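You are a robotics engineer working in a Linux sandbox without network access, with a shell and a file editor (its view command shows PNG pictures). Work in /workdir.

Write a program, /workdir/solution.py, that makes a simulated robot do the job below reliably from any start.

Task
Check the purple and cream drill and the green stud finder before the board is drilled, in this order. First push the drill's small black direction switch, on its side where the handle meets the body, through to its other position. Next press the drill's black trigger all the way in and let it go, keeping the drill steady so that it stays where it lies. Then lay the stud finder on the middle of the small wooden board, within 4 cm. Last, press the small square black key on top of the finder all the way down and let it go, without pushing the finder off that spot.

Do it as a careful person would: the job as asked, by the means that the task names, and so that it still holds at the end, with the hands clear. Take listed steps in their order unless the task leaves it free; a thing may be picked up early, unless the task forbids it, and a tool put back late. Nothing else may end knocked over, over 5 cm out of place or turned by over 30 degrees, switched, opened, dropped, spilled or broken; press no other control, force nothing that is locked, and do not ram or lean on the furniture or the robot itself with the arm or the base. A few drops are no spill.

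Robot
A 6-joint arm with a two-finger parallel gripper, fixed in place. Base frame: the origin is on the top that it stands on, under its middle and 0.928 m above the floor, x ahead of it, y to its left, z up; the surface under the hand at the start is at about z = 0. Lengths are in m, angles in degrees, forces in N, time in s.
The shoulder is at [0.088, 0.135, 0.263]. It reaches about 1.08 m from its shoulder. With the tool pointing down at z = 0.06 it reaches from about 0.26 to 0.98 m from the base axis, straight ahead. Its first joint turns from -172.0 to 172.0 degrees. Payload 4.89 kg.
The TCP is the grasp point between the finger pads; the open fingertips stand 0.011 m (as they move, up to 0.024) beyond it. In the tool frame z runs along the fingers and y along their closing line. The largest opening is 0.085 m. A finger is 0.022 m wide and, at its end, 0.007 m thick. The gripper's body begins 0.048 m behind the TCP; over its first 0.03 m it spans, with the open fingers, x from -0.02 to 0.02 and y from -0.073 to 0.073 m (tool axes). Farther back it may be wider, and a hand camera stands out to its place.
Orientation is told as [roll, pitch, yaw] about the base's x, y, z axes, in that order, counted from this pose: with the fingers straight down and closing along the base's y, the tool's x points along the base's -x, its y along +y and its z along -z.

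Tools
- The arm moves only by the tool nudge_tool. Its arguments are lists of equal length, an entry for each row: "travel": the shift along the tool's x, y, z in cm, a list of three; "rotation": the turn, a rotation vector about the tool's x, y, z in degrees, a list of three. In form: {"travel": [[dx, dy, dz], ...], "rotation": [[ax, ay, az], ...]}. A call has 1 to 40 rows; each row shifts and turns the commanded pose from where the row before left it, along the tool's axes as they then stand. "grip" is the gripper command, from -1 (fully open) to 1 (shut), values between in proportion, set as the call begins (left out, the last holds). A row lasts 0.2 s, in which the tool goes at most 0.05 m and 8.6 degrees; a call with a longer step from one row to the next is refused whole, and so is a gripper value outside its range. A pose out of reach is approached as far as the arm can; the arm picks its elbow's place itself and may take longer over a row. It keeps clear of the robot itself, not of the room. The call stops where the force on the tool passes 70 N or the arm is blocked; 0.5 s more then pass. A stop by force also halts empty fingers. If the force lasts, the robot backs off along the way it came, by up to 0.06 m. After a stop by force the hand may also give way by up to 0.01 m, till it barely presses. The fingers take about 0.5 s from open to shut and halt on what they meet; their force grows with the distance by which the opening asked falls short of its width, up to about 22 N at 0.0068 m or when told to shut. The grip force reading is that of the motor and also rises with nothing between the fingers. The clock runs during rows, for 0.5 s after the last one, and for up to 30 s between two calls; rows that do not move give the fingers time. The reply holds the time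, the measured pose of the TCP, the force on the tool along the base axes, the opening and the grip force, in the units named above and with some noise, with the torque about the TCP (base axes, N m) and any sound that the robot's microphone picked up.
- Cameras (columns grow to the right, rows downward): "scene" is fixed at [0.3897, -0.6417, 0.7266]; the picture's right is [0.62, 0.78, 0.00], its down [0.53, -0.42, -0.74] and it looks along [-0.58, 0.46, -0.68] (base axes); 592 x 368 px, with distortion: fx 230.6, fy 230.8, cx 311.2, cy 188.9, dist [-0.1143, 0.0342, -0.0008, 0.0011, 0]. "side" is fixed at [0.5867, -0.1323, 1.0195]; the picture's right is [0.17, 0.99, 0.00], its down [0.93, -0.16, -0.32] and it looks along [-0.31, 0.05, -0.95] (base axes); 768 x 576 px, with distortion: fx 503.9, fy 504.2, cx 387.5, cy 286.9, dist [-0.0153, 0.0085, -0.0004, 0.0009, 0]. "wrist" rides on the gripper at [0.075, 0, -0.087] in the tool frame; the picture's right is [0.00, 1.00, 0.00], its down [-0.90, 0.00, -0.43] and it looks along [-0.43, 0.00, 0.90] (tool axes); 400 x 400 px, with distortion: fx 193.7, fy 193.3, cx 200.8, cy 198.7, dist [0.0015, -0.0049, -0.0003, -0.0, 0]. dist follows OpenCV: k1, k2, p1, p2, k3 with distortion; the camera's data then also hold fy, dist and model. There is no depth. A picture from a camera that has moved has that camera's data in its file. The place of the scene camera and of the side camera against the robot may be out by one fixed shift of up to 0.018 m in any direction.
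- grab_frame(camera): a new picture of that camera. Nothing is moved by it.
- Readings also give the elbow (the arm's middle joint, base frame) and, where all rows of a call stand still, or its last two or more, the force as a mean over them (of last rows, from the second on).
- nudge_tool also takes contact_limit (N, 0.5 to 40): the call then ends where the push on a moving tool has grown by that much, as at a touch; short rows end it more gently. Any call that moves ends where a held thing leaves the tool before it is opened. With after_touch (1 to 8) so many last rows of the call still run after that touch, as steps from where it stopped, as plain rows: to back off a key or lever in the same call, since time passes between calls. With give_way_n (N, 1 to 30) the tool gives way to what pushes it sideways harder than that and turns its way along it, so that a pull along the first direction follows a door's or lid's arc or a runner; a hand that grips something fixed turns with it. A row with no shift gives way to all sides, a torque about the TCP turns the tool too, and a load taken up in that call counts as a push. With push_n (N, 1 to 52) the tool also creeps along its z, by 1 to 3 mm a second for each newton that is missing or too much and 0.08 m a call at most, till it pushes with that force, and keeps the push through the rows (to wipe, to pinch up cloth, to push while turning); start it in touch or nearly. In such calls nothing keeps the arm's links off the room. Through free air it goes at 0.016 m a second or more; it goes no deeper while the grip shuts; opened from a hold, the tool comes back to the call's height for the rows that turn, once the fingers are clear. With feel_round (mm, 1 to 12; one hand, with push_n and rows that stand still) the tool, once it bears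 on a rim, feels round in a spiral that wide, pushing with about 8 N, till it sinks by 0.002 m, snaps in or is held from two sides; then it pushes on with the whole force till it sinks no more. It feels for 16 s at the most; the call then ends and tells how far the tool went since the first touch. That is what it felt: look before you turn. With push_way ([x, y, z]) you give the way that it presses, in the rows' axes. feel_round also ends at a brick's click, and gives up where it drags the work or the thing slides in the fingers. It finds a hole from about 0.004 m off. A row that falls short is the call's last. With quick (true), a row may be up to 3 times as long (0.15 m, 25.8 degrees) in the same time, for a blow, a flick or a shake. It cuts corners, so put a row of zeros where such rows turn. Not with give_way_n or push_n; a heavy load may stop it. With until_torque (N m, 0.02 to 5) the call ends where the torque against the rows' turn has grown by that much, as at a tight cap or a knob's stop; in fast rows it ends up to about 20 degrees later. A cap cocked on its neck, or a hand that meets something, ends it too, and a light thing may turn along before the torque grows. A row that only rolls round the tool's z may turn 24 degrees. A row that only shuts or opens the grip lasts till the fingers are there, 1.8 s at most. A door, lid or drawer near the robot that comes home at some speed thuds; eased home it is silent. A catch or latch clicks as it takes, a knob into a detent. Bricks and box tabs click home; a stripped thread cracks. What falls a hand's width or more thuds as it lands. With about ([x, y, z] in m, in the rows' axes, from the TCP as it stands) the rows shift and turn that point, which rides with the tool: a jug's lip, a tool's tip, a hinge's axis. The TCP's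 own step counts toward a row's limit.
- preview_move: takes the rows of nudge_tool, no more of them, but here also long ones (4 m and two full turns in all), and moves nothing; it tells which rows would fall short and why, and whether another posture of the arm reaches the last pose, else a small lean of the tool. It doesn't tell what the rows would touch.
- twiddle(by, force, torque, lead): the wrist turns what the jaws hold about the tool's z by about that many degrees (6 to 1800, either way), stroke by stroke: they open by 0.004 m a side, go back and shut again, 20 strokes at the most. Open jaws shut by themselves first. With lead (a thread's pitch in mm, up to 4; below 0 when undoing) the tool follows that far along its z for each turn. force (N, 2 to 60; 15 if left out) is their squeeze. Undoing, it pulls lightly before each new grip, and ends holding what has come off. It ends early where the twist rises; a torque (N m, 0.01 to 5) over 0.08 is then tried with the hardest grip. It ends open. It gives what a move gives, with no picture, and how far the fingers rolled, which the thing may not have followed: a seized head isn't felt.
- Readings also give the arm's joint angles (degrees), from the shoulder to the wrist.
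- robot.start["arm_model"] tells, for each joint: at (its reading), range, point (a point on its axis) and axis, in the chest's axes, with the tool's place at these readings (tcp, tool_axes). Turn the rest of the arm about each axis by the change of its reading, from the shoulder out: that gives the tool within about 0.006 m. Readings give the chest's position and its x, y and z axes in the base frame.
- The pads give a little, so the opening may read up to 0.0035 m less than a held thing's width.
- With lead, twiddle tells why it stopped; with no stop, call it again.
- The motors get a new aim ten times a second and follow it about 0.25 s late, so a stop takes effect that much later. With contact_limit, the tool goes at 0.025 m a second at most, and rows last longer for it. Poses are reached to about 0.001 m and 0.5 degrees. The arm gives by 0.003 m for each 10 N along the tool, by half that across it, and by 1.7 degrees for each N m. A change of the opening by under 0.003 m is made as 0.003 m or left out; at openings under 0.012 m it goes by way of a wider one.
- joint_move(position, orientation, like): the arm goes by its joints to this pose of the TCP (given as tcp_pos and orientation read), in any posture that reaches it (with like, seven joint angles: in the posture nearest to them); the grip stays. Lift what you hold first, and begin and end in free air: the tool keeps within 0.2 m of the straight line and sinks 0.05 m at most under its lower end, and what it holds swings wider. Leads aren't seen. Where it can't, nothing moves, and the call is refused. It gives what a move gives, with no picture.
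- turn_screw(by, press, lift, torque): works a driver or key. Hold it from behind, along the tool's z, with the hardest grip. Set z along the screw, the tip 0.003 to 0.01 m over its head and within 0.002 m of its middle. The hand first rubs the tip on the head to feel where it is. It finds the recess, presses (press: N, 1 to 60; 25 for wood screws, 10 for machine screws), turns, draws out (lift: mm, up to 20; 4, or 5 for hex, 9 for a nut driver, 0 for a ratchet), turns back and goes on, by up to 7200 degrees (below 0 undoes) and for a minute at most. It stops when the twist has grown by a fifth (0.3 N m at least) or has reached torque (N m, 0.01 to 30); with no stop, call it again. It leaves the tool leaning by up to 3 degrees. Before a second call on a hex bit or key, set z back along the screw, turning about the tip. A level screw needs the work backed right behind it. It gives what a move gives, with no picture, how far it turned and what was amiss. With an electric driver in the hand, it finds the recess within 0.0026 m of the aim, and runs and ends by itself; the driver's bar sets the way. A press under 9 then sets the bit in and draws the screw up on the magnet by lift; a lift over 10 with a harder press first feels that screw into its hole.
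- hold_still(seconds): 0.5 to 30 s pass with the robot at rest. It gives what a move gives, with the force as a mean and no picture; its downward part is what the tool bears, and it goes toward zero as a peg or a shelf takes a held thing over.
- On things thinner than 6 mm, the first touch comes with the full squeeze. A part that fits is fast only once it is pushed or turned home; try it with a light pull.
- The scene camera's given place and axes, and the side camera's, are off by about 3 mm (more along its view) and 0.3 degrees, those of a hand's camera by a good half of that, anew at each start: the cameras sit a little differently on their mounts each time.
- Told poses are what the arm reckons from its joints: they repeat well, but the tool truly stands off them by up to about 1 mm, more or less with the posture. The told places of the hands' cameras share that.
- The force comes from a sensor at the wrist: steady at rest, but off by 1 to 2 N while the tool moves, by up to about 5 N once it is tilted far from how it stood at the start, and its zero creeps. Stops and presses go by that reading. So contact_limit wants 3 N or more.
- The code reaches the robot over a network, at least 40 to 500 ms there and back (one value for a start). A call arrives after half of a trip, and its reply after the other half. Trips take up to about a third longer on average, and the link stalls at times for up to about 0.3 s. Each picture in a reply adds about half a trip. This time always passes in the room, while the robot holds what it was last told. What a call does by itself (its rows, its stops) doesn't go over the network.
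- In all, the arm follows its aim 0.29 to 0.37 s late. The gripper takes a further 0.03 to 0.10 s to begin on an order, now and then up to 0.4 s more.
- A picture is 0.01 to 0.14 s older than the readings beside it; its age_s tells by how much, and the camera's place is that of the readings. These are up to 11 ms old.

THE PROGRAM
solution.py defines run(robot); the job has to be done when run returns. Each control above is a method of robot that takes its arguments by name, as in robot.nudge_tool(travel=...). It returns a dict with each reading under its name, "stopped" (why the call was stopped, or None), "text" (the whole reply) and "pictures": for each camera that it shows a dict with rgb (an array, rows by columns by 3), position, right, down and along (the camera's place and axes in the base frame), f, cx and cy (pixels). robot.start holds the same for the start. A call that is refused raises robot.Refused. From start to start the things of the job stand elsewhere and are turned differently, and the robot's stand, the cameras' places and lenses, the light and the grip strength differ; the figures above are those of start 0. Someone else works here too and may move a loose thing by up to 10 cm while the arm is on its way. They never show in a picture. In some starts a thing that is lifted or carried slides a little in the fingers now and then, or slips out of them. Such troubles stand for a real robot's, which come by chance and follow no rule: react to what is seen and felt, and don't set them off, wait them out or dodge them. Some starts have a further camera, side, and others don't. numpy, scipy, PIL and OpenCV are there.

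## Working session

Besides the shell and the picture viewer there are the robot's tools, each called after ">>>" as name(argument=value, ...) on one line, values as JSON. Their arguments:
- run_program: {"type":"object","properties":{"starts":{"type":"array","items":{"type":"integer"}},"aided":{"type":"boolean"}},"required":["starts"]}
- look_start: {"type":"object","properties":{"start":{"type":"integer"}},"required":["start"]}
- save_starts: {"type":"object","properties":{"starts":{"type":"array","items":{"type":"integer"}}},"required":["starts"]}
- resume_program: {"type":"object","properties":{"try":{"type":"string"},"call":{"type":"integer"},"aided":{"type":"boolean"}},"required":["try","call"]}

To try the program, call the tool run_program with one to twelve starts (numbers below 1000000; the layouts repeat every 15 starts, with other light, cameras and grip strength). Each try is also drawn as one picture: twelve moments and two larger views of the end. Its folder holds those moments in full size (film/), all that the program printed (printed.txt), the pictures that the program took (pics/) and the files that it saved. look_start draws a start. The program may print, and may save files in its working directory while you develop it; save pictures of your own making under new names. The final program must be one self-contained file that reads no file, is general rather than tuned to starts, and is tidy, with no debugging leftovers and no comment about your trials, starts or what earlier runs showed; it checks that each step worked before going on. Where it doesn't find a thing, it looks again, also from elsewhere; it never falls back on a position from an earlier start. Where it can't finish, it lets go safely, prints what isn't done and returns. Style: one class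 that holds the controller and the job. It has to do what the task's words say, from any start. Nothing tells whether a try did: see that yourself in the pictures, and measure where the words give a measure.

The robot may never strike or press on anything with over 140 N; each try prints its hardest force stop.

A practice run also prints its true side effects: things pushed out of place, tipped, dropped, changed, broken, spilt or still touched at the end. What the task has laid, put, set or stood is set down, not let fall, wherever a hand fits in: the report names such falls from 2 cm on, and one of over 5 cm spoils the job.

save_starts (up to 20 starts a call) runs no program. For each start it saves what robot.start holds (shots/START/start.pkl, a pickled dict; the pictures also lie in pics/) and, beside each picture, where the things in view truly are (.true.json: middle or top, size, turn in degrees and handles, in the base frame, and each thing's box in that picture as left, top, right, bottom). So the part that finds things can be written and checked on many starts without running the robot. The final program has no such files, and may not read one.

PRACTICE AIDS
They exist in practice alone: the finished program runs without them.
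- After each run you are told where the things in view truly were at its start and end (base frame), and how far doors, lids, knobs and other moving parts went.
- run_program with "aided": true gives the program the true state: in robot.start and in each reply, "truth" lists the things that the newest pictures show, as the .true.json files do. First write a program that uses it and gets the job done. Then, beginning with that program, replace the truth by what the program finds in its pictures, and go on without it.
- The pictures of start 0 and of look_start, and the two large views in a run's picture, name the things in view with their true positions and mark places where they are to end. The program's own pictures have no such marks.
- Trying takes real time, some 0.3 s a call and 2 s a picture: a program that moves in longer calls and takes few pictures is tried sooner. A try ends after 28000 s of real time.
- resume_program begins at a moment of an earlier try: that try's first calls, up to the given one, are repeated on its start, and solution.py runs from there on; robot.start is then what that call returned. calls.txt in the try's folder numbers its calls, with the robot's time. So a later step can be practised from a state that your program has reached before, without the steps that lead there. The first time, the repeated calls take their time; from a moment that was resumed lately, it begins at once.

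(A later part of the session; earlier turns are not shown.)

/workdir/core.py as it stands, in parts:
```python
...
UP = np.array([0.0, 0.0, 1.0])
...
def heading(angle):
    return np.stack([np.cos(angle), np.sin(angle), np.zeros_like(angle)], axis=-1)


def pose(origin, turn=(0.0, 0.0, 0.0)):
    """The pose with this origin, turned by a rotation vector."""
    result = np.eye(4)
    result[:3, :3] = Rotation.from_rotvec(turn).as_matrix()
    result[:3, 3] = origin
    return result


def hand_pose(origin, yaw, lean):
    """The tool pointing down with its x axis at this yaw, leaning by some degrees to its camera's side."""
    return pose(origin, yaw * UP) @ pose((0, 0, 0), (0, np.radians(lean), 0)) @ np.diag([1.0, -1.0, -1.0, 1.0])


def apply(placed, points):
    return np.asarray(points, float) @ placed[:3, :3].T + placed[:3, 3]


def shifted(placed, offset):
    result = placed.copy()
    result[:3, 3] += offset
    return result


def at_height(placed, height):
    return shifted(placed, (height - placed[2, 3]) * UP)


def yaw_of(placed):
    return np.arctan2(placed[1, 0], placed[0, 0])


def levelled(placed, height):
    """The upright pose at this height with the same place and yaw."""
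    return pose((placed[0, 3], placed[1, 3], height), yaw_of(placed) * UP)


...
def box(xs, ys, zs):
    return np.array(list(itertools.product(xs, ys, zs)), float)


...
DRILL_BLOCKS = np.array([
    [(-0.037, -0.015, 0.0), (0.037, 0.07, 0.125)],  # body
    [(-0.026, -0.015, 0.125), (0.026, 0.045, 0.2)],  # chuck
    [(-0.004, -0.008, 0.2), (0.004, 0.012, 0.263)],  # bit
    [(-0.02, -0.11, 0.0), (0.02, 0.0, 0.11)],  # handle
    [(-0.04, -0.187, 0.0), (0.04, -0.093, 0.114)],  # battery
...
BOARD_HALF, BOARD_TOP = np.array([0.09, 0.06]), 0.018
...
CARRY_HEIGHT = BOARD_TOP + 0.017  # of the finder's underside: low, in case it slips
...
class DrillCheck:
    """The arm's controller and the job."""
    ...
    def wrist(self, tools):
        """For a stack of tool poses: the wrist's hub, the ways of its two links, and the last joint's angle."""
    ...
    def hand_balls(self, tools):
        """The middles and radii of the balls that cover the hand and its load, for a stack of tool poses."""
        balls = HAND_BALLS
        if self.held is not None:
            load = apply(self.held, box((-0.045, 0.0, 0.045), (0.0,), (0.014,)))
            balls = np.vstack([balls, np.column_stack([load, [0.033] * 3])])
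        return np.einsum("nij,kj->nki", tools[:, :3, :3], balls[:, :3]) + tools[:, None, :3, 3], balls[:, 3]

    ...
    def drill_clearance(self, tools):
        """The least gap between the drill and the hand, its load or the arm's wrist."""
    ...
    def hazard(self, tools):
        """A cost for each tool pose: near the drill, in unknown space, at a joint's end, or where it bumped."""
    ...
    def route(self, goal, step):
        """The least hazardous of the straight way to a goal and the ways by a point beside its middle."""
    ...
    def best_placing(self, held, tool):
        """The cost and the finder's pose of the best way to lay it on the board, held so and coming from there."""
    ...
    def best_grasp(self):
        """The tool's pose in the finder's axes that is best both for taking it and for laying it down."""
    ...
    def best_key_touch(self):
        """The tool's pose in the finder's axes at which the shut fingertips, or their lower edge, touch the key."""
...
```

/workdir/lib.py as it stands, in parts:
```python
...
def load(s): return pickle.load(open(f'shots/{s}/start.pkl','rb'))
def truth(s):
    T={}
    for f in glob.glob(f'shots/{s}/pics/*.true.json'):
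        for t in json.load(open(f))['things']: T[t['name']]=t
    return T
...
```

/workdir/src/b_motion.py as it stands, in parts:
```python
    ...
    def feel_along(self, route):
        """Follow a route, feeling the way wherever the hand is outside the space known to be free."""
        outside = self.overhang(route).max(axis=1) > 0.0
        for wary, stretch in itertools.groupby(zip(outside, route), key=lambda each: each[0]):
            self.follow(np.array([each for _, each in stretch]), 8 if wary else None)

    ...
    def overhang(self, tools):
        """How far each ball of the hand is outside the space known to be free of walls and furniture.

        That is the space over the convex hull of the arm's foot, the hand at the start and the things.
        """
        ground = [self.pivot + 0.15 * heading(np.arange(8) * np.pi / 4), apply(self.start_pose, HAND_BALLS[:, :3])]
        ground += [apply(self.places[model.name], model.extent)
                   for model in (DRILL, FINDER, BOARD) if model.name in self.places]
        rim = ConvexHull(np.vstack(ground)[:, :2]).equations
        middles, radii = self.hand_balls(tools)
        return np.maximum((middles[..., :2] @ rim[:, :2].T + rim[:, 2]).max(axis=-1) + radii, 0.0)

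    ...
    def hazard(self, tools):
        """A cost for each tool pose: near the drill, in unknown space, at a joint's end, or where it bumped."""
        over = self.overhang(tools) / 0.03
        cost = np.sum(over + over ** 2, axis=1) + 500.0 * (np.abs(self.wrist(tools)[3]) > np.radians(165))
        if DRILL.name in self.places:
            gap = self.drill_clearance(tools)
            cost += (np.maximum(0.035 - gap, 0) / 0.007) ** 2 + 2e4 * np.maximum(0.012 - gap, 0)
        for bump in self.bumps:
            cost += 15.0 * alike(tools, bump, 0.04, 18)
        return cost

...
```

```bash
        k1, k2, p1, p2, k3 = view["dist"]
        r2 = x * x + y * y
        radial = 1 + r2 * (k1 + r2 * (k2 + r2 * k3))
        bent = np.stack([x * radial + 2 * p1 * x * y + p2 * (r2 + 2 * x * x),
                         y * radial + 2 * p2 * x * y + p1 * (r2 + 2 * y * y)], axis=-1)
        return bent * np.diag(view["lens"])[:2] + view["lens"][:2, 2]

    @staticmethod
    def to_level(view, pixels, height):
        """Where the rays through these pixels meet a level plane; NaN where they don't."""
        rays = cv2.undistortPoints(np.asarray(pixels, float).reshape(-1, 1, 2), view["lens"], view["dist"])[:, 0]
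        rays = np.column_stack([rays, np.ones(len(rays))]) @ view["camera"][:3, :3].T
        fall = np.where(rays[:, 2:] < -0.05, rays[:, 2:], np.nan)
        return view["camera"][:3, 3] + rays * (height - view["camera"][2, 3]) / fall

    @staticmethod
    def sample(image, pixels):
        """The image's values at a 2-D array of pixels; 0 outside of it."""
        pixels = np.nan_to_num(pixels, nan=-9.0).astype(np.float32)
        return cv2.remap(image, pixels[..., 0], pixels[..., 1], cv2.INTER_LINEAR)

    # ------------------------------------------------------------------ fitting models to pictures

    def outline(self, view, part, placed):
        """Points on a part's outline, in the thing's axes, and the outward normals in the picture."""
        pixels = self.project(view, apply(placed, part.corners))
        points, normals = [np.empty((0, 3))], [np.empty((0, 2))]
        if np.isfinite(pixels).all():
            ring = cv2.convexHull(pixels.astype(np.float32), returnPoints=False).ravel()
            for i, j in zip(ring, np.roll(ring, -1)):
                along = pixels[j] - pixels[i]
                count = int(min(np.linalg.norm(along) / 3 + 0.6, 16))
                if count == 0:
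                    continue
                normal = unit([along[1], -along[0]])
                normal *= np.sign(normal @ (pixels[i] - pixels.mean(axis=0)))
                if part.sides:
                    middle = (part.corners[i] + part.corners[j]) / 2
                    ends = self.project(view, apply(placed, middle + 0.001 * np.array([(0, 0, 0)] + part.sides)))
                    if not np.any(unit(ends[1:] - ends[0]) @ normal > 0.7):
                        continue
                share = (np.arange(count)[:, None] + 1) / (count + 1)
                points.append(part.corners[i] + share * (part.corners[j] - part.corners[i]))
                normals.append(np.tile(normal, (count, 1)))
        return np.vstack(points), np.vstack(normals)

    def match_edges(self, view, part, placed, reach):
        """Outline points in free view, their normals, and how many pixels out the edge lies (NaN: none)."""
        points, normals = self.outline(view, part, placed)
        if len(points) == 0:
            return points, normals, np.empty(0)
        spots = apply(placed, points)
        distance = np.linalg.norm(spots - view["camera"][:3, 3], axis=1).mean()
        span = np.ceil(np.clip(reach * view["lens"][0, 0] / distance, 2.5, 30))
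        steps = np.arange(-span - 1.5, span + 1.6, 0.5)
        lines = self.project(view, spots)[:, None] + steps[:, None] * normals[:, None]
        free = self.sample(view["free"], lines) > 0
        profile = self.sample(view[part.channel], lines)
        drop = (profile[:, :-6] + profile[:, 1:-5] - profile[:, 5:-1] - profile[:, 6:]) / 2
        drop = np.where(free[:, :-6] & free[:, 6:], drop, 0.0)
        steps = steps[3:-3]
        peak = np.zeros(drop.shape, bool)
        peak[:, 1:-1] = (drop[:, 1:-1] >= drop[:, :-2]) & (drop[:, 1:-1] > drop[:, 2:])
        peak &= drop > EDGE_STEP[part.channel]
        merit = np.where(peak, np.sqrt(np.abs(drop)) * np.exp(-0.5 * (steps / span) ** 2), 0.0)
        best = np.clip(merit.argmax(axis=1), 1, len(steps) - 2)
        before, here, after = (drop[np.arange(len(best)), best + k] for k in (-1, 0, 1))
        offsets = steps[best] + 0.25 * (after - before) / np.maximum(2 * here - before - after, 1e-6)
        offsets[~peak.any(axis=1)] = np.nan
        middle = free.shape[1] // 2
        seen = free[:, middle - 5] & free[:, middle + 5]
        return points[seen], normals[seen], offsets[seen]

    def fit(self, model, guess, views, reach):
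        """Fit a model from a guess that is within reach. Gives the pose and the share of edges found."""
        change, give = np.zeros(6), np.array(model.give)
        for narrowing in (1.0, 1.0, 0.6, 0.4, 0.2, 0.1, 0.1):
            placed = guess @ pose(change[:3], change[3:])
            varied = [placed @ pose(step[:3], step[3:]) for step in np.vstack([np.zeros(6), 1e-5 * np.eye(6)])]
            slopes, offsets = [], []
            for view, part in itertools.product(views, model.parts):
                points, normals, found = self.match_edges(view, part, placed, reach * narrowing)
                pixels = self.project(view, np.array([apply(each, points) for each in varied]))
                slopes.append(np.einsum("knc,nc->nk", pixels[1:] - pixels[0], normals) / 1e-5)
                offsets.append(found)
            slopes, offsets = np.vstack(slopes), np.concatenate(offsets)
            usable = np.isfinite(offsets + slopes.sum(axis=1))
            slopes, offsets = slopes[usable], offsets[usable]
            if len(offsets) < 8:
                return guess, 0.0
            step = np.zeros(6)
            for _ in range(5):
                misses = offsets - slopes @ step
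                weighted = slopes.T * 0.3 / (1 + (misses / max(0.6, 1.3 * np.median(np.abs(misses)))) ** 2)
                step = np.linalg.solve(weighted @ slopes + np.diag(give ** -2), weighted @ offsets - change / give ** 2)
            change += step
        placed = guess @ pose(change[:3], change[3:])
        return placed, self.agreement(model, placed, views)

    def agreement(self, model, placed, views):
        """The share of a model's edges that the pictures show where they should be; 0 if too few are in view."""
        shares, count = [], 0
        for part in model.parts:
            offsets = np.concatenate([self.match_edges(view, part, placed, 0.004)[2] for view in views])
            distance = np.linalg.norm(apply(placed, part.corners.mean(axis=0)) - views[0]["camera"][:3, 3])
            if len(offsets) >= 4:
                shares.append(np.mean(np.abs(offsets) < 1.0 + 0.0008 * views[0]["lens"][0, 0] / distance))
                count += len(offsets)
        if count < 20 or 2 * len(shares) <= len(model.parts):
            return 0.0
        return 0.7 * np.mean(shares) + 0.3 * np.min(shares)

    # ------------------------------------------------------------------ finding things

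    def patches(self, view, channel, margin, height):
        """The patches, largest first, where a channel stands out, each as points on a level plane."""
        free = view["free"] > 0
        mask = (view[channel] > np.median(view[channel][free]) + margin) & free & (view["light"] > np.log(45))
        mask = cv2.morphologyEx(mask.astype(np.uint8), cv2.MORPH_CLOSE, np.ones((3, 3), np.uint8))
        _, labels, stats, _ = cv2.connectedComponentsWithStats(mask)
        for label in 1 + np.argsort(-stats[1:, cv2.CC_STAT_AREA])[:6]:
            points = self.to_level(view, np.argwhere(labels == label)[:, ::-1], height)
            if len(points) >= 8 and np.all(np.linalg.norm(points, axis=1) < 1.2):
                yield points

    def drill_guesses(self, view):
        """Poses that join a purple patch, the body, to a green spot, the battery's lamps."""
        glow = view["green"] - cv2.morphologyEx(view["green"], cv2.MORPH_OPEN, np.ones((15, 15), np.uint8))
        glow = cv2.GaussianBlur(glow * view["free"] * (view["light"] > np.log(70)), (0, 0), 1.5)
        pixels = np.argwhere((glow == cv2.dilate(glow, np.ones((9, 9), np.uint8))) & (glow > 0.05))
        if len(pixels) == 0:
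            return
        lamps = CHARGE_LAMPS.mean(axis=0)
        spots = self.to_level(view, pixels[np.argsort(-glow[tuple(pixels.T)]), ::-1], lamps[2])
        for patch in itertools.islice(self.patches(view, "purple", 0.13, 0.055), 3):
            ways = (patch.mean(axis=0) - spots)[:, :2]
            for index in np.flatnonzero(np.abs(np.linalg.norm(ways, axis=1) - 0.165) < 0.05)[:2]:
                for skew in np.radians([0, -6, 6, -12, 12]):
                    yaw = np.arctan2(ways[index, 1], ways[index, 0]) - np.pi / 2 + skew
                    yield pose(spots[index], yaw * UP) @ pose(-lamps)

    def finder_guesses(self, view):
        """Poses that cover a green patch of about the finder's size, on the counter or on the board."""
        for level in (0.0, BOARD_TOP):
            for patch in self.patches(view, "green", 0.11, level + 0.022):
                (x, y), (length, width), angle = cv2.minAreaRect(patch[:, :2].astype(np.float32) * 1000)
                middle = np.array([x / 1000, y / 1000, level])
                beside = self.beside_board(middle) if BOARD.name in self.places else np.inf
                if (beside > 0.02) if level else (beside < -0.02):
                    continue
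                if length < width:
                    length, width, angle = width, length, angle + 90
                if 70 < length < 220 and 35 < width < 110:
                    spare = max(0.0, FINDER_LENGTH - length / 1000) / 2
                    for flip, slide in itertools.product((0, 180), (-spare, spare) if spare > 0.008 else (0,)):
                        yield pose(middle, np.radians(angle + flip) * UP) @ pose((slide, 0, 0))

    def board_guesses(self, view):
        """Poses at which a board-sized rectangle is plain within and lighter than its rim all round."""
        cell = 0.003
        height = view["camera"][2, 3] - BOARD_TOP
        middle = view["camera"][:3, 3] + view["camera"][:3, 2] * height
        marks = np.arange(-min(0.5, 0.15 + height), min(0.5, 0.15 + height), cell)
        grid = np.stack(np.broadcast_arrays(marks[None], marks[:, None], 0.0), axis=-1)
        half_length, half_width = np.rint(BOARD_HALF / cell).astype(int)
        found = []
        for yaw in np.radians(np.arange(0, 180, 4)):
            sheet = pose((middle[0], middle[1], BOARD_TOP), yaw * UP)
            pixels = self.project(view, apply(sheet, grid))
            light = self.sample(view["light"], pixels)
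            free = cv2.erode(self.sample(view["free"], pixels), np.ones((5, 5), np.uint8)).astype(np.float32)
            sides = []
            for axis, half, run in ((1, half_length, (1, 2 * half_width - 3)), (0, half_width, (2 * half_length - 3, 1))):
                rise = cv2.blur(free * np.tanh((np.roll(light, -1, axis) - np.roll(light, 1, axis)) / 0.05), run)
                sides += [np.roll(rise, half, axis), -np.roll(rise, -half, axis)]
            pattern = free * np.abs(light - cv2.blur(light, (9, 9)))
            pattern = cv2.blur(pattern, (2 * half_length - 10, 2 * half_width - 10))
            score = np.mean(sides, axis=0) + 0.3 * np.min(sides, axis=0) - 3 * pattern
            row, column = np.unravel_index(score.argmax(), score.shape)
            found.append((score[row, column], at_height(sheet @ pose(grid[row, column]), 0.0)))
        found.sort(key=lambda each: -each[0])
        return [placed for score, placed in found[:4] if score > 0.25]

    def find(self, model, view):
        """A thing's best-fitting pose in a picture and its agreement, trying where it last was first."""
        if model is BOARD and FINDER.name in self.places:
            finder = self.places[FINDER.name] if self.held is None else self.tool @ self.held
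            view = self.without(view, [apply(finder, FINDER.extent)])
        best = (None, 0.0)
        if model.name in self.places:
            best = self.fit(model, self.places[model.name], [view], 0.012)
        if best[1] < 0.8:
            guesses = {DRILL.name: self.drill_guesses, FINDER.name: self.finder_guesses, BOARD.name: self.board_guesses}
            for guess in guesses[model.name](view):
                best = max(best, self.fit(model, guess, [view], 0.012), key=lambda each: each[1])
        return (self.at_rest(best[0]), best[1]) if model is FINDER and best[1] else best

    @staticmethod
    def at_rest(finder):
        """The finder's pose, set flat on the counter or the board if it is nearly so."""
        for level in (0.0, BOARD_TOP):
            if alike(finder, levelled(finder, level), 0.005, 3.5):
                return levelled(finder, level)
        return finder

    def spot(self, model, view):
        """Note what a picture shows of a thing. Tells whether it is clear, and agrees with one from elsewhere."""
        placed, share = self.find(model, view)
        if share < model.enough - 0.2:
            return False
        if share >= model.enough or model.name not in self.places:
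            self.places[model.name] = placed
        self.sightings.append((model.name, placed, view["camera"]))
        return share >= model.enough and any(
            name == model.name and distance_between(placed, other) < 0.035
            and distance_between(view["camera"], camera) > 0.05 for name, other, camera in self.sightings)

    def locate(self, model):
        """Find a thing from above, looking from one place after another."""
        self.rise()
        self.grip(FULL_OPENING)
        for swing in np.radians([0, -18, 18, 0, -40, 40, -70, 70]):
            known = [self.places[model.name]] if model.name in self.places else self.places.values()
            x, y, _ = np.mean([each[:3, 3] for each in known or [self.start_pose]], axis=0)
            lean = np.clip(110 * (np.hypot(x, y) - 0.48), 0, 22)
            bearing = np.arctan2(y, x) + swing
            self.travel(hand_pose((0.38 + lean / 400) * heading(bearing) + 0.38 * UP, bearing + np.pi, lean))
            if self.spot(model, self.look()):
                return
            for name in self.fixed_cameras:
                self.spot(model, self.look(name))
        raise LookupError(f"the {model.name} is nowhere to be seen")

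    def track(self, model, view):
        """Refit a thing from nearby. The step fails if it doesn't show, or has been moved."""
        before = self.places[model.name]
        placed, share = self.find(model, view)
        if share < model.enough:
            raise RuntimeError(f"the {model.name} doesn't show where it was")
        self.places[model.name] = placed
        self.sightings.append((model.name, placed, view["camera"]))
        if not alike(placed, before, 0.02, 12):
            raise RuntimeError(f"the {model.name} has been moved")
        return placed
E
cat > src/d_job.py <<'E'

    # ------------------------------------------------------------------ the drill

    def face_drill(self):
        """Bring the hand to just above the drill's neck, refitting the drill on the way. Gives the last view."""
        if not self.at_drill:
            self.locate(DRILL)
            self.travel(self.places[DRILL.name] @ hand_pose((0, -0.1, TRAVEL_HEIGHT), -np.pi / 2, 0))
            drill = self.track(DRILL, self.look())
            self.grip(WORK_OPENING)
            self.move(drill @ self.tips_at(ASTRIDE_NECK, WORK_OPENING, 0.13))
            self.at_drill = True
            self.track(DRILL, self.look())
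        self.move(self.places[DRILL.name] @ self.tips_at(ASTRIDE_NECK, WORK_OPENING, 0.06), 0.02)
        view = self.look()
        self.track(DRILL, view)
        return view

    def switch_side(self, view):
        """The side of the drill, 1 or -1 along its x, on which the black switch stands out."""
        ends = [apply(self.places[DRILL.name], SWITCH_END * (side, 1, 1)) for side in (1, -1)]
        plus, minus = self.sample(view["red"], self.project(view, np.array(ends))).mean(axis=1)
        if abs(plus - minus) < 0.25:
            raise RuntimeError("the direction switch doesn't stand out clearly on either side")
        return 1 if plus < minus else -1

    def push_switch(self):
        """Straddle the drill's neck, and push the switch through with the inside of one finger."""
        side = self.switch_side(self.face_drill())
        self.switch_began = self.switch_began or side
        if side != self.switch_began:
            return
        tips = shifted(ASTRIDE_NECK, (side * 0.003, 0, 0))
        self.move(self.places[DRILL.name] @ self.tips_at(tips, WORK_OPENING, 0.03), 0.02)
        drill = self.track(DRILL, self.look())
        self.move(drill @ self.tips_at(tips, WORK_OPENING), 0.005, limit=5)

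        outward = side * drill[:3, 0]
        pad = (self.tool[:3, 3] - drill[:3, 3]) @ outward + self.opening / 2
        self.inch((SWITCH_OUT + 0.002 - pad) * outward)
        rest, pushed, clicked = self.force, 0.0, False
        while not clicked and pushed < SWITCH_OUT - SWITCH_IN + 0.0035 and (self.force - rest) @ outward < 8:
            self.inch(-0.0015 * (outward + 0.2 * UP))
            pushed, clicked = pushed + 0.0015, self.clicked
        self.inch((pushed + 0.004) * outward)
        if self.switch_side(self.face_drill()) == side:
            raise RuntimeError("the direction switch did not go through")

    def press_trigger(self):
        """Press the trigger with the shut fingertips, straight at the counter, so that the drill stays put."""
        if not self.at_drill:
            self.face_drill()
        self.grip(0.0)
        self.move(self.places[DRILL.name] @ self.tips_at(OVER_TRIGGER, 0.0, 0.02), 0.02)
        drill = self.track(DRILL, self.look())
        self.move(drill @ self.tips_at(OVER_TRIGGER, 0.0), 0.005, limit=5)
        if not self.press(drill[:3, :3] @ TRIGGER_WAY, 0.022, 10):
            raise RuntimeError("the trigger did not go all the way in")
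        view = self.face_drill()
        if self.switch_side(view) == self.switch_began:
            self.done.clear()
            raise RuntimeError("the direction switch is back in its first position")

    # ------------------------------------------------------------------ the stud finder

    def come_down(self, goal, heights):
        """Descend to a pose given in the finder's axes, looking at the finder at these heights over it."""
        for height in heights:
            tool = shifted(self.places[FINDER.name] @ goal, height * UP)
            self.move(tool, limit=None if height > 0.1 else 5)
            self.track(FINDER, self.look())

    def take_finder(self):
        """Take the finder across its width."""
        grasp = self.best_grasp()
        self.travel(at_height(self.places[FINDER.name] @ grasp, TRAVEL_HEIGHT))
        self.grip(WORK_OPENING)
        self.come_down(grasp, (0.16, 0.07, 0.03, 0.0))
        self.grip(0.0)
        self.held = np.linalg.inv(grasp)
        if abs(self.opening - FINDER_WIDTH) > 0.008:
            raise RuntimeError("the fingers did not close on the stud finder's sides")

    def carry_is_upset(self):
        """Look at the load and the board. Tells whether the one has slid or the other has been moved."""
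        view = self.look()
        finder, share = self.fit(FINDER, self.tool @ self.held, [view], 0.012)
        if share < FINDER.enough:
            finder, share = self.fit(FINDER, finder, [view], 0.025)
        if share < FINDER.enough - 0.2 or self.opening < FINDER_WIDTH - 0.012:
            raise RuntimeError("the stud finder has slipped from its hold")
        upset = not alike(finder, self.tool @ self.held, 0.004, 3.5)
        if upset:
            self.held = np.linalg.inv(self.tool) @ finder
        before = self.places[BOARD.name]
        if distance_between(finder, before) < 0.1:
            board, share = self.find(BOARD, view)
            if share >= BOARD.enough and distance_between(board, before) < 0.12:
                self.places[BOARD.name] = board
                upset = upset or distance_between(board, before) > 0.005
        return upset

    def carry_finder(self):
        """Carry the finder, level and low, to over the board's middle; plan anew when something changes."""
        for _ in range(8):
            self.move(levelled(self.tool @ self.held, CARRY_HEIGHT) @ np.linalg.inv(self.held), 0.01)
            goal = at_height(self.best_placing(self.held, self.tool)[1], CARRY_HEIGHT)
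            route = self.route(goal @ np.linalg.inv(self.held), 0.015)
            while not self.carry_is_upset():
                if len(route) == 0:
                    return
                self.feel_along(route[:6])
                route = route[6:]
        raise RuntimeError("the stud finder doesn't stay put in the fingers")

    def set_down(self):
        """Lower the finder till it bears on what is under it, and let go of it."""
        finder = self.tool @ self.held
        if self.opening > FINDER_WIDTH / 2:
            depth = apply(finder, FINDER.extent)[:, 2].min() + 0.004
            self.nudge(self.between(self.tool, shifted(self.tool, -depth * UP), max(0.0015, depth / 35)),
                       contact_limit=4)
            finder = self.tool @ self.held
            self.grip(max(WORK_OPENING, self.opening + 0.012))
        self.places[FINDER.name], self.held = self.at_rest(finder), None

    def finder_on_spot(self):
        """Whether the finder was last seen lying flat on the board's middle."""
        finder, board = self.places[FINDER.name], self.places[BOARD.name]
        return alike(finder, levelled(finder, BOARD_TOP), 0.005, 4) and (
            distance_between(finder, at_height(board, BOARD_TOP)) < SPOT_TOLERANCE)

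    def check_spot(self):
        """Look from straight above that the finder lies on the board's middle; if not, it is to be laid anew."""
        self.done.discard(self.lay_finder)
        self.move(at_height(self.tool, 0.22))
        view = self.look()
        self.track(FINDER, view)
        self.track(BOARD, view)
        if not self.finder_on_spot():
            raise RuntimeError("the stud finder is not on the middle of the board")
        self.done.add(self.lay_finder)

    def lay_finder(self):
        """Lay the finder on the middle of the board, unless it is there."""
        self.locate(FINDER)
        self.locate(BOARD)
        if self.finder_on_spot():
            self.travel(at_height(self.places[FINDER.name] @ self.best_key_touch(), TRAVEL_HEIGHT))
        else:
            self.take_finder()
            self.carry_finder()
            self.set_down()
        self.check_spot()

    def press_key(self):
        """Press the finder's key straight down with the shut fingertips."""
        self.done.discard(self.lay_finder)
        touch = self.best_key_touch()
        self.grip(0.0)
        self.feel_along(self.route(at_height(self.places[FINDER.name] @ touch, self.tool[2, 3]), 0.035))
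        self.come_down(touch, (0.06, 0.02))
        finder = self.places[FINDER.name]
        self.move(shifted(finder @ touch, 0.003 * UP), 0.005, limit=5)
        if not self.press(-finder[:3, 2], 0.014, 7):
            raise RuntimeError("the key did not go all the way down")
        self.check_spot()

    # ------------------------------------------------------------------ the job

    def withdraw(self):
        """Set down what is held, and take the hand up and clear."""
        try:
            if self.held is not None:
                self.set_down()
            self.rise()
        except (RuntimeError, self.robot.Refused) as trouble:
            print(f"The hand could not withdraw: {trouble}.")

    def run(self):
        steps = {
            self.push_switch: "push the drill's direction switch through",
            self.press_trigger: "press the drill's trigger",
            self.lay_finder: "lay the stud finder on the middle of the board",
            self.press_key: "press the stud finder's key",
        }
        for name, picture in sorted(self.robot.start["pictures"].items()):
            view = self.make_view(name, picture)
            for model in (DRILL, FINDER, BOARD):
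                self.spot(model, view)
        setbacks = 0
        while len(self.done) < len(steps) and setbacks < MOST_SETBACKS:
            step = next(each for each in steps if each not in self.done)
            try:
                step()
                self.done.add(step)
            except (RuntimeError, LookupError, self.robot.Refused) as trouble:
                print(f"Setback while trying to {steps[step]}: {trouble}.")
                setbacks += 7 if isinstance(trouble, LookupError) else 1
                self.withdraw()
        self.withdraw()
        left = [words for step, words in steps.items() if step not in self.done]
        print("Not done: " + "; ".join(left) + "." if left else "All four steps are done.")


def run(robot):
    DrillCheck(robot).run()
E
rm src/b_vision.py.bak 2>/dev/null; mkdir -p old; mv src/b_vision.py old/
cat > dev.py <<'E'


# ---- development logging
def _wrap(name, show):
    f = getattr(DrillCheck, name)
    def g(self, *a, **k):
        r = f(self, *a, **k)
        show(self, r, *a, **k)
        return r
    setattr(DrillCheck, name, g)
def _p(T): return 'None' if T is None else '(%.4f %.4f %.4f y%.1f t%.1f)' % (*T[:3, 3], np.degrees(yaw_of(T)), np.degrees(np.arccos(min(1, abs(T[2, 2])))))
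LOG = open('log.txt', 'w', buffering=1)
def _l(*a): print(*a, file=LOG)
_tr = DrillCheck.take_readings
def _tr2(self, r):
    _tr(self, r); self._r = r
DrillCheck.take_readings = _tr2
_wrap('nudge', lambda s, r, poses, **k: _l('t%.1f' % s._r['time_s'], 'n%d' % len(poses), k, _p(s.tool), 'e%.1f' % (1000 * distance_between(s.tool, poses[-1])), 'F', s._r['force'], 'w%.4f' % s.opening, 'J7', s._r['joint angles'][-1], s._r.get('heard', ''), r or ''))
_wrap('find', lambda s, r, m, v: _l('   find', m.name, _p(r[0]), '%.2f' % r[1], 'cam z %.2f' % v['camera'][2, 3]))
_wrap('best_grasp', lambda s, r: _l('   grasp', _p(r)))
_wrap('best_key_touch', lambda s, r: _l('   touch', _p(r)))
_wrap('carry_is_upset', lambda s, r: _l('   upset', r, _p(s.tool @ s.held), 'in hand', _p(s.held)))
_wrap('calibrate_camera', lambda s, r, v: _l('   mount', np.round(s.mount[:3, 3], 4)))
_wrap('switch_side', lambda s, r, v: _l('   side', r))
_wrap('route', lambda s, r, g, st: _l('   route', len(r), 'to', _p(g), 'over %.3f' % s.overhang(r).max(), 'gap %.3f' % (s.drill_clearance(r).min() if 'drill' in s.places else 9)))
_wd = DrillCheck.withdraw
def _wd2(self):
    import sys
    _l('WITHDRAW', sys.exc_info()[1]); _wd(self)
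DrillCheck.withdraw = _wd2
E
cat > build.sh <<'E'
cd /workdir; cat src/a_head.py src/b_motion.py src/c_vision.py src/d_job.py > core.py
if [ "$1" = final ]; then cp core.py solution.py; else cat core.py dev.py > solution.py; fi
python3 -c "import core" && wc -l core.py && awk 'length>120{print FILENAME": "FNR}' core.py
E
sh build.sh
```

```text
917 core.py
core.py: 639
```

```bash
cd /workdir && cat > plan_test.py <<'E'
from core import *
import lib,time,sys
class R: pass
TD=pose((0.284,-0.2315,0),np.radians(136.6)*UP)
def tpose(t,z=0): return pose((t['centre'][0],t['centre'][1],z),np.radians(t['yaw'])*UP)
A,B=np.array([0.60,-0.50]),np.array([0.87,-0.23])
def wall_pts(m):
    w=(0.63-m[...,0]-m[...,1])/np.sqrt(2)
    t=np.clip((m[...,:2]-A)@(B-A)/((B-A)@(B-A)),0,1.2)
    return np.minimum(w,np.linalg.norm(m[...,:2]-A-t[...,None]*(B-A),axis=-1))
def wall(j,tools):
    m,r=j.hand_balls(np.asarray(tools)); return (wall_pts(m)-r).min()
def one(s,F=None,v=True):
    r=R(); r.start=lib.load(s); t=lib.truth(s); j=DrillCheck(r)
    j.places={'drill':TD,'stud finder':tpose(t['stud finder']) if F is None else F,'board':tpose(t['stain sample board'])}
    F=j.places['stud finder']; b=j.places['board']; t0=time.time()
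    x,y=b[:2,3]; lean=np.clip(110*(np.hypot(x,y)-0.48),0,22); be=np.arctan2(y,x)
    j.tool=hand_pose((0.38+lean/400)*heading(be)+0.38*UP,be+np.pi,lean)
    g=j.best_grasp(); G=F@g; r0=j.route(at_height(G,0.34),0.035); w0=wall(j,r0)
    j.tool=G; d1=j.drill_clearance(G[None])[0]; w1=wall(j,[G]); hz=j.hazard(G[None])[0]; j.held=np.linalg.inv(g)
    j.tool=levelled(F,CARRY_HEIGHT)@g; c,P=j.best_placing(j.held,j.tool); r1=j.route(at_height(P,CARRY_HEIGHT)@g,0.015)
    w2=wall(j,r1); d2=j.drill_clearance(r1).min(); d3=j.drill_clearance((P@g)[None])[0]; w3=wall(j,[P@g]); j.held=None
    j.places['stud finder']=P; j.tool=at_height(P@g,0.22); k=j.best_key_touch(); r2=j.route(at_height(P@k,0.22),0.035)
    w4=wall(j,r2); d4=j.drill_clearance((P@k)[None])[0]
    le=lambda T:np.degrees(np.arcsin(-T[2,0]))
    roll=lambda T:np.degrees(j.wrist(T[None])[3][0])
    o='%2d F(%.2f %.2f %4d) grasp lean %3d slide %3d z%2d roll %4d hz %4.1f| place off %2d roll %4d c %4.1f n%2d| key lean %3d roll %4d| wall %4d %4d %4d %4d %4d| drill %4d %4d %4d %4d| %.1fs'%(s,*F[:2,3],np.degrees(yaw_of(F)),round(le(g)),1000*g[0,3],1000*g[2,3],roll(G),hz,1000*np.linalg.norm((P-b)[:2,3]),roll(P@g),c,len(r1),round(le(k)),roll(P@k),*(1000*np.array([w0,w1,w2,w3,w4,d1,d2,d3,d4])),time.time()-t0)
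    if v or min(w0,w1,w2,w3,w4)<0.004 or min(d1,d2,d3,d4)<0.012 or g[2,3]>0.035: print(o,flush=True)
if __name__=='__main__':
    for s in range(15): one(s)
    rng=np.random.default_rng(0); n=0
    while n<int(sys.argv[1]):
        s=rng.integers(15); t=lib.truth(s); F=shifted(tpose(t['stud finder']),rng.uniform(0.04,0.1)*heading(rng.uniform(0,7)))@pose((0,0,0),rng.uniform(-.3,.3)*UP)
        P=apply(F,box(np.linspace(-.075,.075,9),np.linspace(-.032,.032,5),(0.01,)))
        l=apply(np.linalg.inv(TD),P)[:,None]; dd=np.linalg.norm(l-np.clip(l,DRILL_BLOCKS[:,0],DRILL_BLOCKS[:,1]),axis=-1).min()
        bb=(np.abs(apply(np.linalg.inv(tpose(t['stain sample board'])),P)[:,:2])-BOARD_HALF).max(1).min()
        if wall_pts(P).min()<0.01 or dd<0.01 or bb<0.008 or (P[:,0]+P[:,1]).min()<-0.16: continue
        n+=1; one(s,F,False)
E
python3 plan_test.py 150
```

```text
 0 F(0.59 -0.23   40) grasp lean -12 slide  -4 z26 roll   98 hz  8.5| place off 19 roll   10 c  5.2 n21| key lean   0 roll  -17| wall  105  105   76   76   86| drill   69   28   27   39| 0.4s
 1 F(0.53 -0.41   63) grasp lean   0 slide   0 z24 roll   63 hz  0.2| place off  0 roll   40 c  0.4 n15| key lean   0 roll   40| wall   46   46   39   39   57| drill  125  143  197  207| 0.3s
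 2 F(0.46 -0.52  -29) grasp lean   0 slide   0 z24 roll  -34 hz  8.3| place off  0 roll  -36 c  0.0 n18| key lean   0 roll  -36| wall   85   88   37   53   62| drill  161  128  155  168| 0.3s
 3 F(0.44 -0.45  -86) grasp lean   0 slide   0 z24 roll   23 hz  0.0| place off  0 roll   27 c  0.0 n22| key lean   0 roll   27| wall   97   97   55   55   62| drill  102  116  174  184| 0.3s
 4 F(0.44 -0.53  148) grasp lean   0 slide   0 z24 roll  -33 hz  8.3| place off  0 roll  -61 c  0.4 n23| key lean   0 roll  -61| wall  100  109   28   41   42| drill  162  157  182  193| 0.3s
 5 F(0.50 -0.48  129) grasp lean   0 slide -12 z24 roll   -7 hz  0.1| place off  0 roll   -3 c  0.5 n13| key lean   0 roll   -3| wall   42   42   38  162  182| drill  167   37   30   33| 0.3s
 6 F(0.49 -0.29  131) grasp lean   0 slide   0 z24 roll    0 hz  0.1| place off  0 roll  -27 c  0.4 n16| key lean   0 roll  -27| wall  164  164    6    6   21| drill   32   52  220  224| 0.3s
 7 F(0.43 -0.53  -46) grasp lean   0 slide   0 z24 roll  -20 hz  7.4| place off  0 roll  -25 c  0.0 n16| key lean   0 roll  -24| wall  108  108   69  120  133| drill  159   72   67   80| 0.3s
 8 F(0.39 -0.44   73) grasp lean   0 slide   0 z24 roll   39 hz  0.6| place off  0 roll   46 c  0.1 n24| key lean   0 roll   47| wall  142  142   69   69   67| drill   73   36   65   66| 0.3s
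 9 F(0.34 -0.39   53) grasp lean -12 slide   7 z26 roll   51 hz  0.8| place off  0 roll   58 c  0.1 n19| key lean   0 roll   48| wall  211  213  125  125  124| drill   37   31   37   45| 0.3s
10 F(0.39 -0.45    8) grasp lean   0 slide   0 z24 roll  -75 hz  0.8| place off  0 roll -101 c  0.4 n19| key lean   0 roll -100| wall  159  159  120  124  125| drill   74   68   93  102| 0.3s
11 F(0.42 -0.44  -40) grasp lean   0 slide  12 z24 roll  -22 hz  0.0| place off 10 roll    5 c  1.9 n12| key lean   0 roll    5| wall  120  120  114  166  180| drill   94   38   31   39| 0.3s
12 F(0.37 -0.43   43) grasp lean   0 slide   0 z24 roll   66 hz  1.7| place off  0 roll   57 c  0.1 n15| key lean   0 roll   57| wall  177  177  114  114  116| drill   58   39   85   93| 0.3s
13 F(0.45 -0.50    8) grasp lean -12 slide  -4 z26 roll  103 hz  7.4| place off  0 roll   30 c  1.1 n20| key lean -12 roll   31| wall   65   65   69  189  198| drill  122   30   30   49| 0.3s
14 F(0.56 -0.36  144) grasp lean   0 slide   0 z24 roll  -12 hz  1.5| place off  0 roll  -10 c  0.2 n15| key lean   0 roll  -10| wall   63   63   29   29   31| drill  124  110  149  154| 0.3s
 6 F(0.50 -0.23  116) grasp lean -12 slide  -4 z26 roll   17 hz  0.0| place off  0 roll  134 c  1.0 n22| key lean   0 roll  137| wall  166  166   14   14   -3| drill   43   50  185  251| 0.3s
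 1 F(0.55 -0.49   77) grasp lean   0 slide   0 z24 roll   46 hz  0.8| place off  0 roll   40 c  0.2 n19| key lean   0 roll   40| wall  -20  -20  -10   39   57| drill  193  175  197  207| 0.3s
 1 F(0.60 -0.43   50) grasp lean   0 slide   0 z24 roll   79 hz  8.3| place off  0 roll   40 c  0.5 n15| key lean   0 roll   40| wall  -17  -17  -13   39   57| drill  193  178  197  207| 0.3s
 6 F(0.47 -0.24  143) grasp lean -12 slide -16 z26 roll   -8 hz  0.0| place off  0 roll -113 c  1.1 n26| key lean   0 roll -103| wall  168  168   11   11    3| drill   37   31  209  249| 0.3s
 2 F(0.52 -0.51  -27) grasp lean   0 slide   0 z24 roll  -31 hz  8.3| place off  0 roll  -36 c  0.1 n15| key lean   0 roll  -36| wall   26   26  -15   53   62| drill  192  162  155  168| 0.3s
 4 F(0.50 -0.50  155) grasp lean   0 slide   0 z24 roll  -36 hz  8.3| place off  0 roll  -61 c  0.4 n19| key lean   0 roll  -61| wall   43   43    3   41   42| drill  172  173  182  193| 0.3s
 3 F(0.50 -0.53  -71) grasp lean   0 slide   0 z24 roll   10 hz  0.1| place off  0 roll   12 c  0.0 n23| key lean   0 roll   12| wall   32   32    1   53   59| drill  191  161  161  172| 0.3s
 9 F(0.35 -0.30   53) grasp lean -24 slide -31 z27 roll   45 hz 442.5| place off  0 roll   48 c  0.1 n16| key lean   0 roll   48| wall  178  247  138  138  124| drill   -6    4   65   45| 0.3s
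 1 F(0.57 -0.44   51) grasp lean   0 slide   0 z24 roll   75 hz  5.2| place off  0 roll   40 c  0.5 n16| key lean   0 roll   40| wall   -9   -9   -1   39   57| drill  175  169  197  207| 0.3s
 6 F(0.43 -0.26  117) grasp lean -12 slide -16 z26 roll    8 hz  2.5| place off  0 roll  133 c  1.1 n23| key lean   0 roll  137| wall  181  181   14   14   -3| drill   29   21  175  251| 0.3s
 2 F(0.52 -0.55  -29) grasp lean   0 slide   0 z24 roll  -31 hz  8.3| place off  0 roll  -36 c  0.0 n18| key lean   0 roll  -36| wall   33   33  -22   53   62| drill  218  162  155  168| 0.3s
 2 F(0.52 -0.50  -35) grasp lean   0 slide   0 z24 roll  -23 hz  8.3| place off  0 roll  -21 c  0.0 n15| key lean   0 roll  -21| wall   28   28   -8   46   60| drill  180  162  155  169| 0.3s
 1 F(0.58 -0.44   55) grasp lean   0 slide   0 z24 roll   73 hz  5.3| place off  0 roll   40 c  0.5 n16| key lean   0 roll   40| wall  -17  -17   -7   39   57| drill  185  174  197  207| 0.3s
 5 F(0.53 -0.51  116) grasp lean   0 slide   0 z24 roll    5 hz  0.6| place off  9 roll   12 c  1.8 n15| key lean   0 roll   12| wall    3    3   16  154  174| drill  198   35   28   41| 0.3s
12 F(0.33 -0.35   36) grasp lean -24 slide -31 z27 roll   55 hz 41.4| place off 10 roll   89 c  2.7 n15| key lean   0 roll   88| wall  222  277  129  129  113| drill   18   11   37   90| 0.3s
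```

```bash
cd /workdir && python3 - <<'E'
s=open('src/b_motion.py').read()
s=s.replace('''        """How far each ball of the hand is outside the space known to be free of walls and furniture.
''','''        """How far each ball of the hand is outside the space that is free of walls and furniture; below 0 within.
''')
s=s.replace('''        return np.maximum((middles[..., :2] @ rim[:, :2].T + rim[:, 2]).max(axis=-1) + radii, 0.0)''','''        return (middles[..., :2] @ rim[:, :2].T + rim[:, 2]).max(axis=-1) + radii''')
s=s.replace('''outside = self.overhang(route).max(axis=1) > 0.0''','''outside = self.overhang(route).max(axis=1) > -0.015''')
s=s.replace('''feeling the way wherever the hand is outside the space known to be free."""''','''feeling the way wherever the hand is not well within the free space."""''')
s=s.replace('''        over = self.overhang(tools) / 0.03
        cost = np.sum(over + over ** 2, axis=1) + 500.0''','''        over = np.maximum(self.overhang(tools) + 0.04, 0) / 0.04
        cost = np.sum(over ** 2, axis=1) + 500.0''')
open('src/b_motion.py','w').write(s)
s=open('src/c_vision.py').read()
s=s.replace('''            for axis, half, run in ((1, half_length, (1, 2 * half_width - 3)), (0, half_width, (2 * half_length - 3, 1))):''','''            for axis, half, edge in ((1, half_x, (1, 2 * half_y - 3)), (0, half_y, (2 * half_x - 3, 1))):''').replace("/ 0.05), run)","/ 0.05), edge)").replace("half_length","half_x").replace("half_width","half_y")
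open('src/c_vision.py','w').write(s)
E
sh build.sh && python3 plan_test.py 150
```

```text
917 core.py
 0 F(0.59 -0.23   40) grasp lean   0 slide   0 z24 roll  -76 hz 18.0| place off 19 roll   -2 c  9.8 n14| key lean   0 roll  -17| wall  124  124   74   80   85| drill   96   18   22   41| 0.4s
 1 F(0.53 -0.41   63) grasp lean  12 slide   4 z26 roll   68 hz  1.7| place off 10 roll  -52 c  2.9 n28| key lean   0 roll  -49| wall   51   51   58   63   56| drill  112   56  137  197| 0.4s
 2 F(0.46 -0.52  -29) grasp lean   0 slide   0 z24 roll  -34 hz 17.5| place off  0 roll  -51 c  0.5 n18| key lean   0 roll  -51| wall   85   88   38   56   54| drill  161  128  155  168| 0.3s
 3 F(0.44 -0.45  -86) grasp lean   0 slide -12 z24 roll   23 hz  0.3| place off  0 roll  -48 c  1.2 n22| key lean   0 roll  -47| wall  104  104   60   60   63| drill   93   80  174  190| 0.3s
 4 F(0.44 -0.53  148) grasp lean  12 slide   4 z26 roll  -36 hz 17.8| place off 10 roll  -50 c  2.1 n22| key lean   0 roll  -47| wall  124  124   38   59   56| drill  109   74  123  183| 0.3s
 5 F(0.50 -0.48  129) grasp lean  12 slide   4 z26 roll   -8 hz  1.4| place off  0 roll -142 c  1.3 n28| key lean   0 roll -138| wall   69   69   35  146  151| drill   97   54   56   37| 0.3s
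 6 F(0.49 -0.29  131) grasp lean   0 slide   0 z24 roll    0 hz  2.0| place off 10 roll  -27 c  3.4 n17| key lean   0 roll  -27| wall  164  164   16   16   31| drill   32   49  210  214| 0.3s
 7 F(0.43 -0.53  -46) grasp lean   0 slide   0 z24 roll  -20 hz 16.3| place off  0 roll  -55 c  0.7 n17| key lean   0 roll  -54| wall   98  108   76  133  131| drill  159   72   67   79| 0.3s
 8 F(0.39 -0.44   73) grasp lean  12 slide   4 z26 roll   43 hz  3.2| place off  0 roll   18 c  0.7 n28| key lean   0 roll   17| wall  143  143   67   67   67| drill   33   23   55   79| 0.3s
 9 F(0.34 -0.39   53) grasp lean -12 slide   7 z26 roll   51 hz  6.9| place off 10 roll   43 c  1.5 n19| key lean   0 roll   32| wall  213  213  144  144  145| drill   37   35   40   36| 0.3s
10 F(0.39 -0.45    8) grasp lean  12 slide  -4 z26 roll  -81 hz  3.6| place off 10 roll  -92 c  2.1 n19| key lean   0 roll  -86| wall  185  185  128  128  129| drill   52   33   67   93| 0.3s
11 F(0.42 -0.44  -40) grasp lean  12 slide  -4 z26 roll  -25 hz  0.6| place off 10 roll -134 c  4.3 n25| key lean   0 roll -128| wall  157  157  116  167  175| drill   30   43   36   26| 0.4s
12 F(0.37 -0.43   43) grasp lean  12 slide   4 z26 roll   71 hz  5.9| place off  0 roll  -35 c  1.6 n26| key lean   0 roll  -32| wall  167  167  107  108  126| drill   42   34   31   91| 0.3s
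13 F(0.45 -0.50    8) grasp lean  12 slide  -4 z26 roll  -76 hz 16.3| place off  0 roll -149 c  1.2 n20| key lean  12 roll -134| wall  115  115   73  163  189| drill  122   30   30   39| 0.3s
14 F(0.56 -0.36  144) grasp lean  12 slide  16 z26 roll  -13 hz  4.6| place off 10 roll  -11 c  1.7 n14| key lean   0 roll  -10| wall  104  104   51   52   41| drill   53   62  106  150| 0.3s
 1 F(0.55 -0.49   77) grasp lean  24 slide   7 z27 roll   50 hz  2.6| place off 10 roll  -55 c  2.6 n25| key lean   0 roll  -49| wall   -3   -3    8   66   56| drill  138   47   91  197| 0.3s
 1 F(0.60 -0.43   50) grasp lean  12 slide   4 z26 roll   83 hz 17.5| place off 10 roll  -52 c  3.1 n31| key lean   0 roll  -49| wall  -19  -19  -11   63   56| drill  198   54  137  197| 0.4s
 2 F(0.52 -0.51  -27) grasp lean   0 slide   0 z24 roll  -31 hz 17.5| place off  0 roll  -51 c  0.5 n15| key lean   0 roll  -51| wall   23   26   -6   56   54| drill  192  161  155  168| 0.3s
 9 F(0.35 -0.30   53) grasp lean -24 slide -31 z27 roll   45 hz 445.1| place off  0 roll   61 c  1.5 n15| key lean   0 roll   33| wall  178  247  133  133  138| drill   -6    4   35   46| 0.3s
 1 F(0.57 -0.44   51) grasp lean  12 slide   4 z26 roll   79 hz 12.5| place off 10 roll  -52 c  3.0 n30| key lean   0 roll  -49| wall   -7   -7    3   63   56| drill  174   40  137  197| 0.4s
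 2 F(0.52 -0.55  -29) grasp lean   0 slide   0 z24 roll  -31 hz 17.5| place off  0 roll  -51 c  0.5 n18| key lean   0 roll  -51| wall   17   33   -4   56   54| drill  218  146  155  168| 0.3s
 2 F(0.52 -0.50  -35) grasp lean   0 slide   0 z24 roll  -23 hz 17.4| place off  0 roll  -51 c  0.6 n15| key lean   0 roll  -51| wall   14   28   -1   56   54| drill  180  147  155  168| 0.3s
 1 F(0.58 -0.44   55) grasp lean  12 slide   4 z26 roll   77 hz 12.7| place off 10 roll  -52 c  3.0 n30| key lean   0 roll  -49| wall  -14  -14   -3   63   56| drill  183   44  137  197| 0.4s
```

>>> run_program(starts=[1])

```text
start 1: the program ran to its end; ended at 162 s after 99 calls; force stops 0; side effects: none; picture: runs/008_start1/film.png
truly, at the start (base frame, m): cordless drill direction switch middle [0.281, -0.229, 0.087], slid to 0.004 (shut -0.004, open 0.004); cordless drill trigger middle [0.301, -0.213, 0.1], slid to -0.0 (shut 0.0, open 0.008); stud finder middle [0.53, -0.405, 0.014], turned 63.0 degrees; stain sample board middle [0.685, -0.257, 0.009], turned 61.0 degrees; stud finder key middle [0.531, -0.402, 0.029], slid to -0.0 (shut 0.0, open 0.003); cordless drill chuck middle [0.276, -0.24, 0.173], turned to -0.0 degrees (shut 0.0, open 360.0); cordless drill middle [0.308, -0.206, 0.067], turned 137.0 degrees
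truly, at the end (base frame, m): cordless drill direction switch middle [0.287, -0.234, 0.087], slid to -0.004 (shut -0.004, open 0.004); cordless drill trigger middle [0.301, -0.214, 0.1], slid to -0.0 (shut 0.0, open 0.008); stud finder middle [0.674, -0.25, 0.032], turned -163.0 degrees; stain sample board middle [0.685, -0.257, 0.009], turned 61.0 degrees; stud finder key middle [0.671, -0.251, 0.047], slid to -0.0 (shut 0.0, open 0.003); cordless drill battery middle [0.384, -0.126, 0.055], turned 137.0 degrees; cordless drill chuck middle [0.276, -0.24, 0.173], turned to -21605.4 degrees (shut 0.0, open 360.0)
truly, parts that move: cordless drill direction switch slides from -4 (shut) to 4 (open) mm: 4 at the start, -4 to 4 on the way, -4 at the end; cordless drill trigger slides from 0 (shut) to 8 (open) mm: -0 at the start, -0 to 8 on the way, -0 at the end; stud finder key slides from 0 (shut) to 3 (open) mm: -0 at the start, -0 to 3 on the way, -0 at the end; cordless drill chuck turns from 0 (shut) to 360 (open) degrees: -0 at the start, -21605.4 to -0 on the way, -21605.4 at the end; phone side key slides from 0 (shut) to 1 (open) mm: -0 at the start, -0 to -0 on the way, -0 at the end
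All four steps are done.
```

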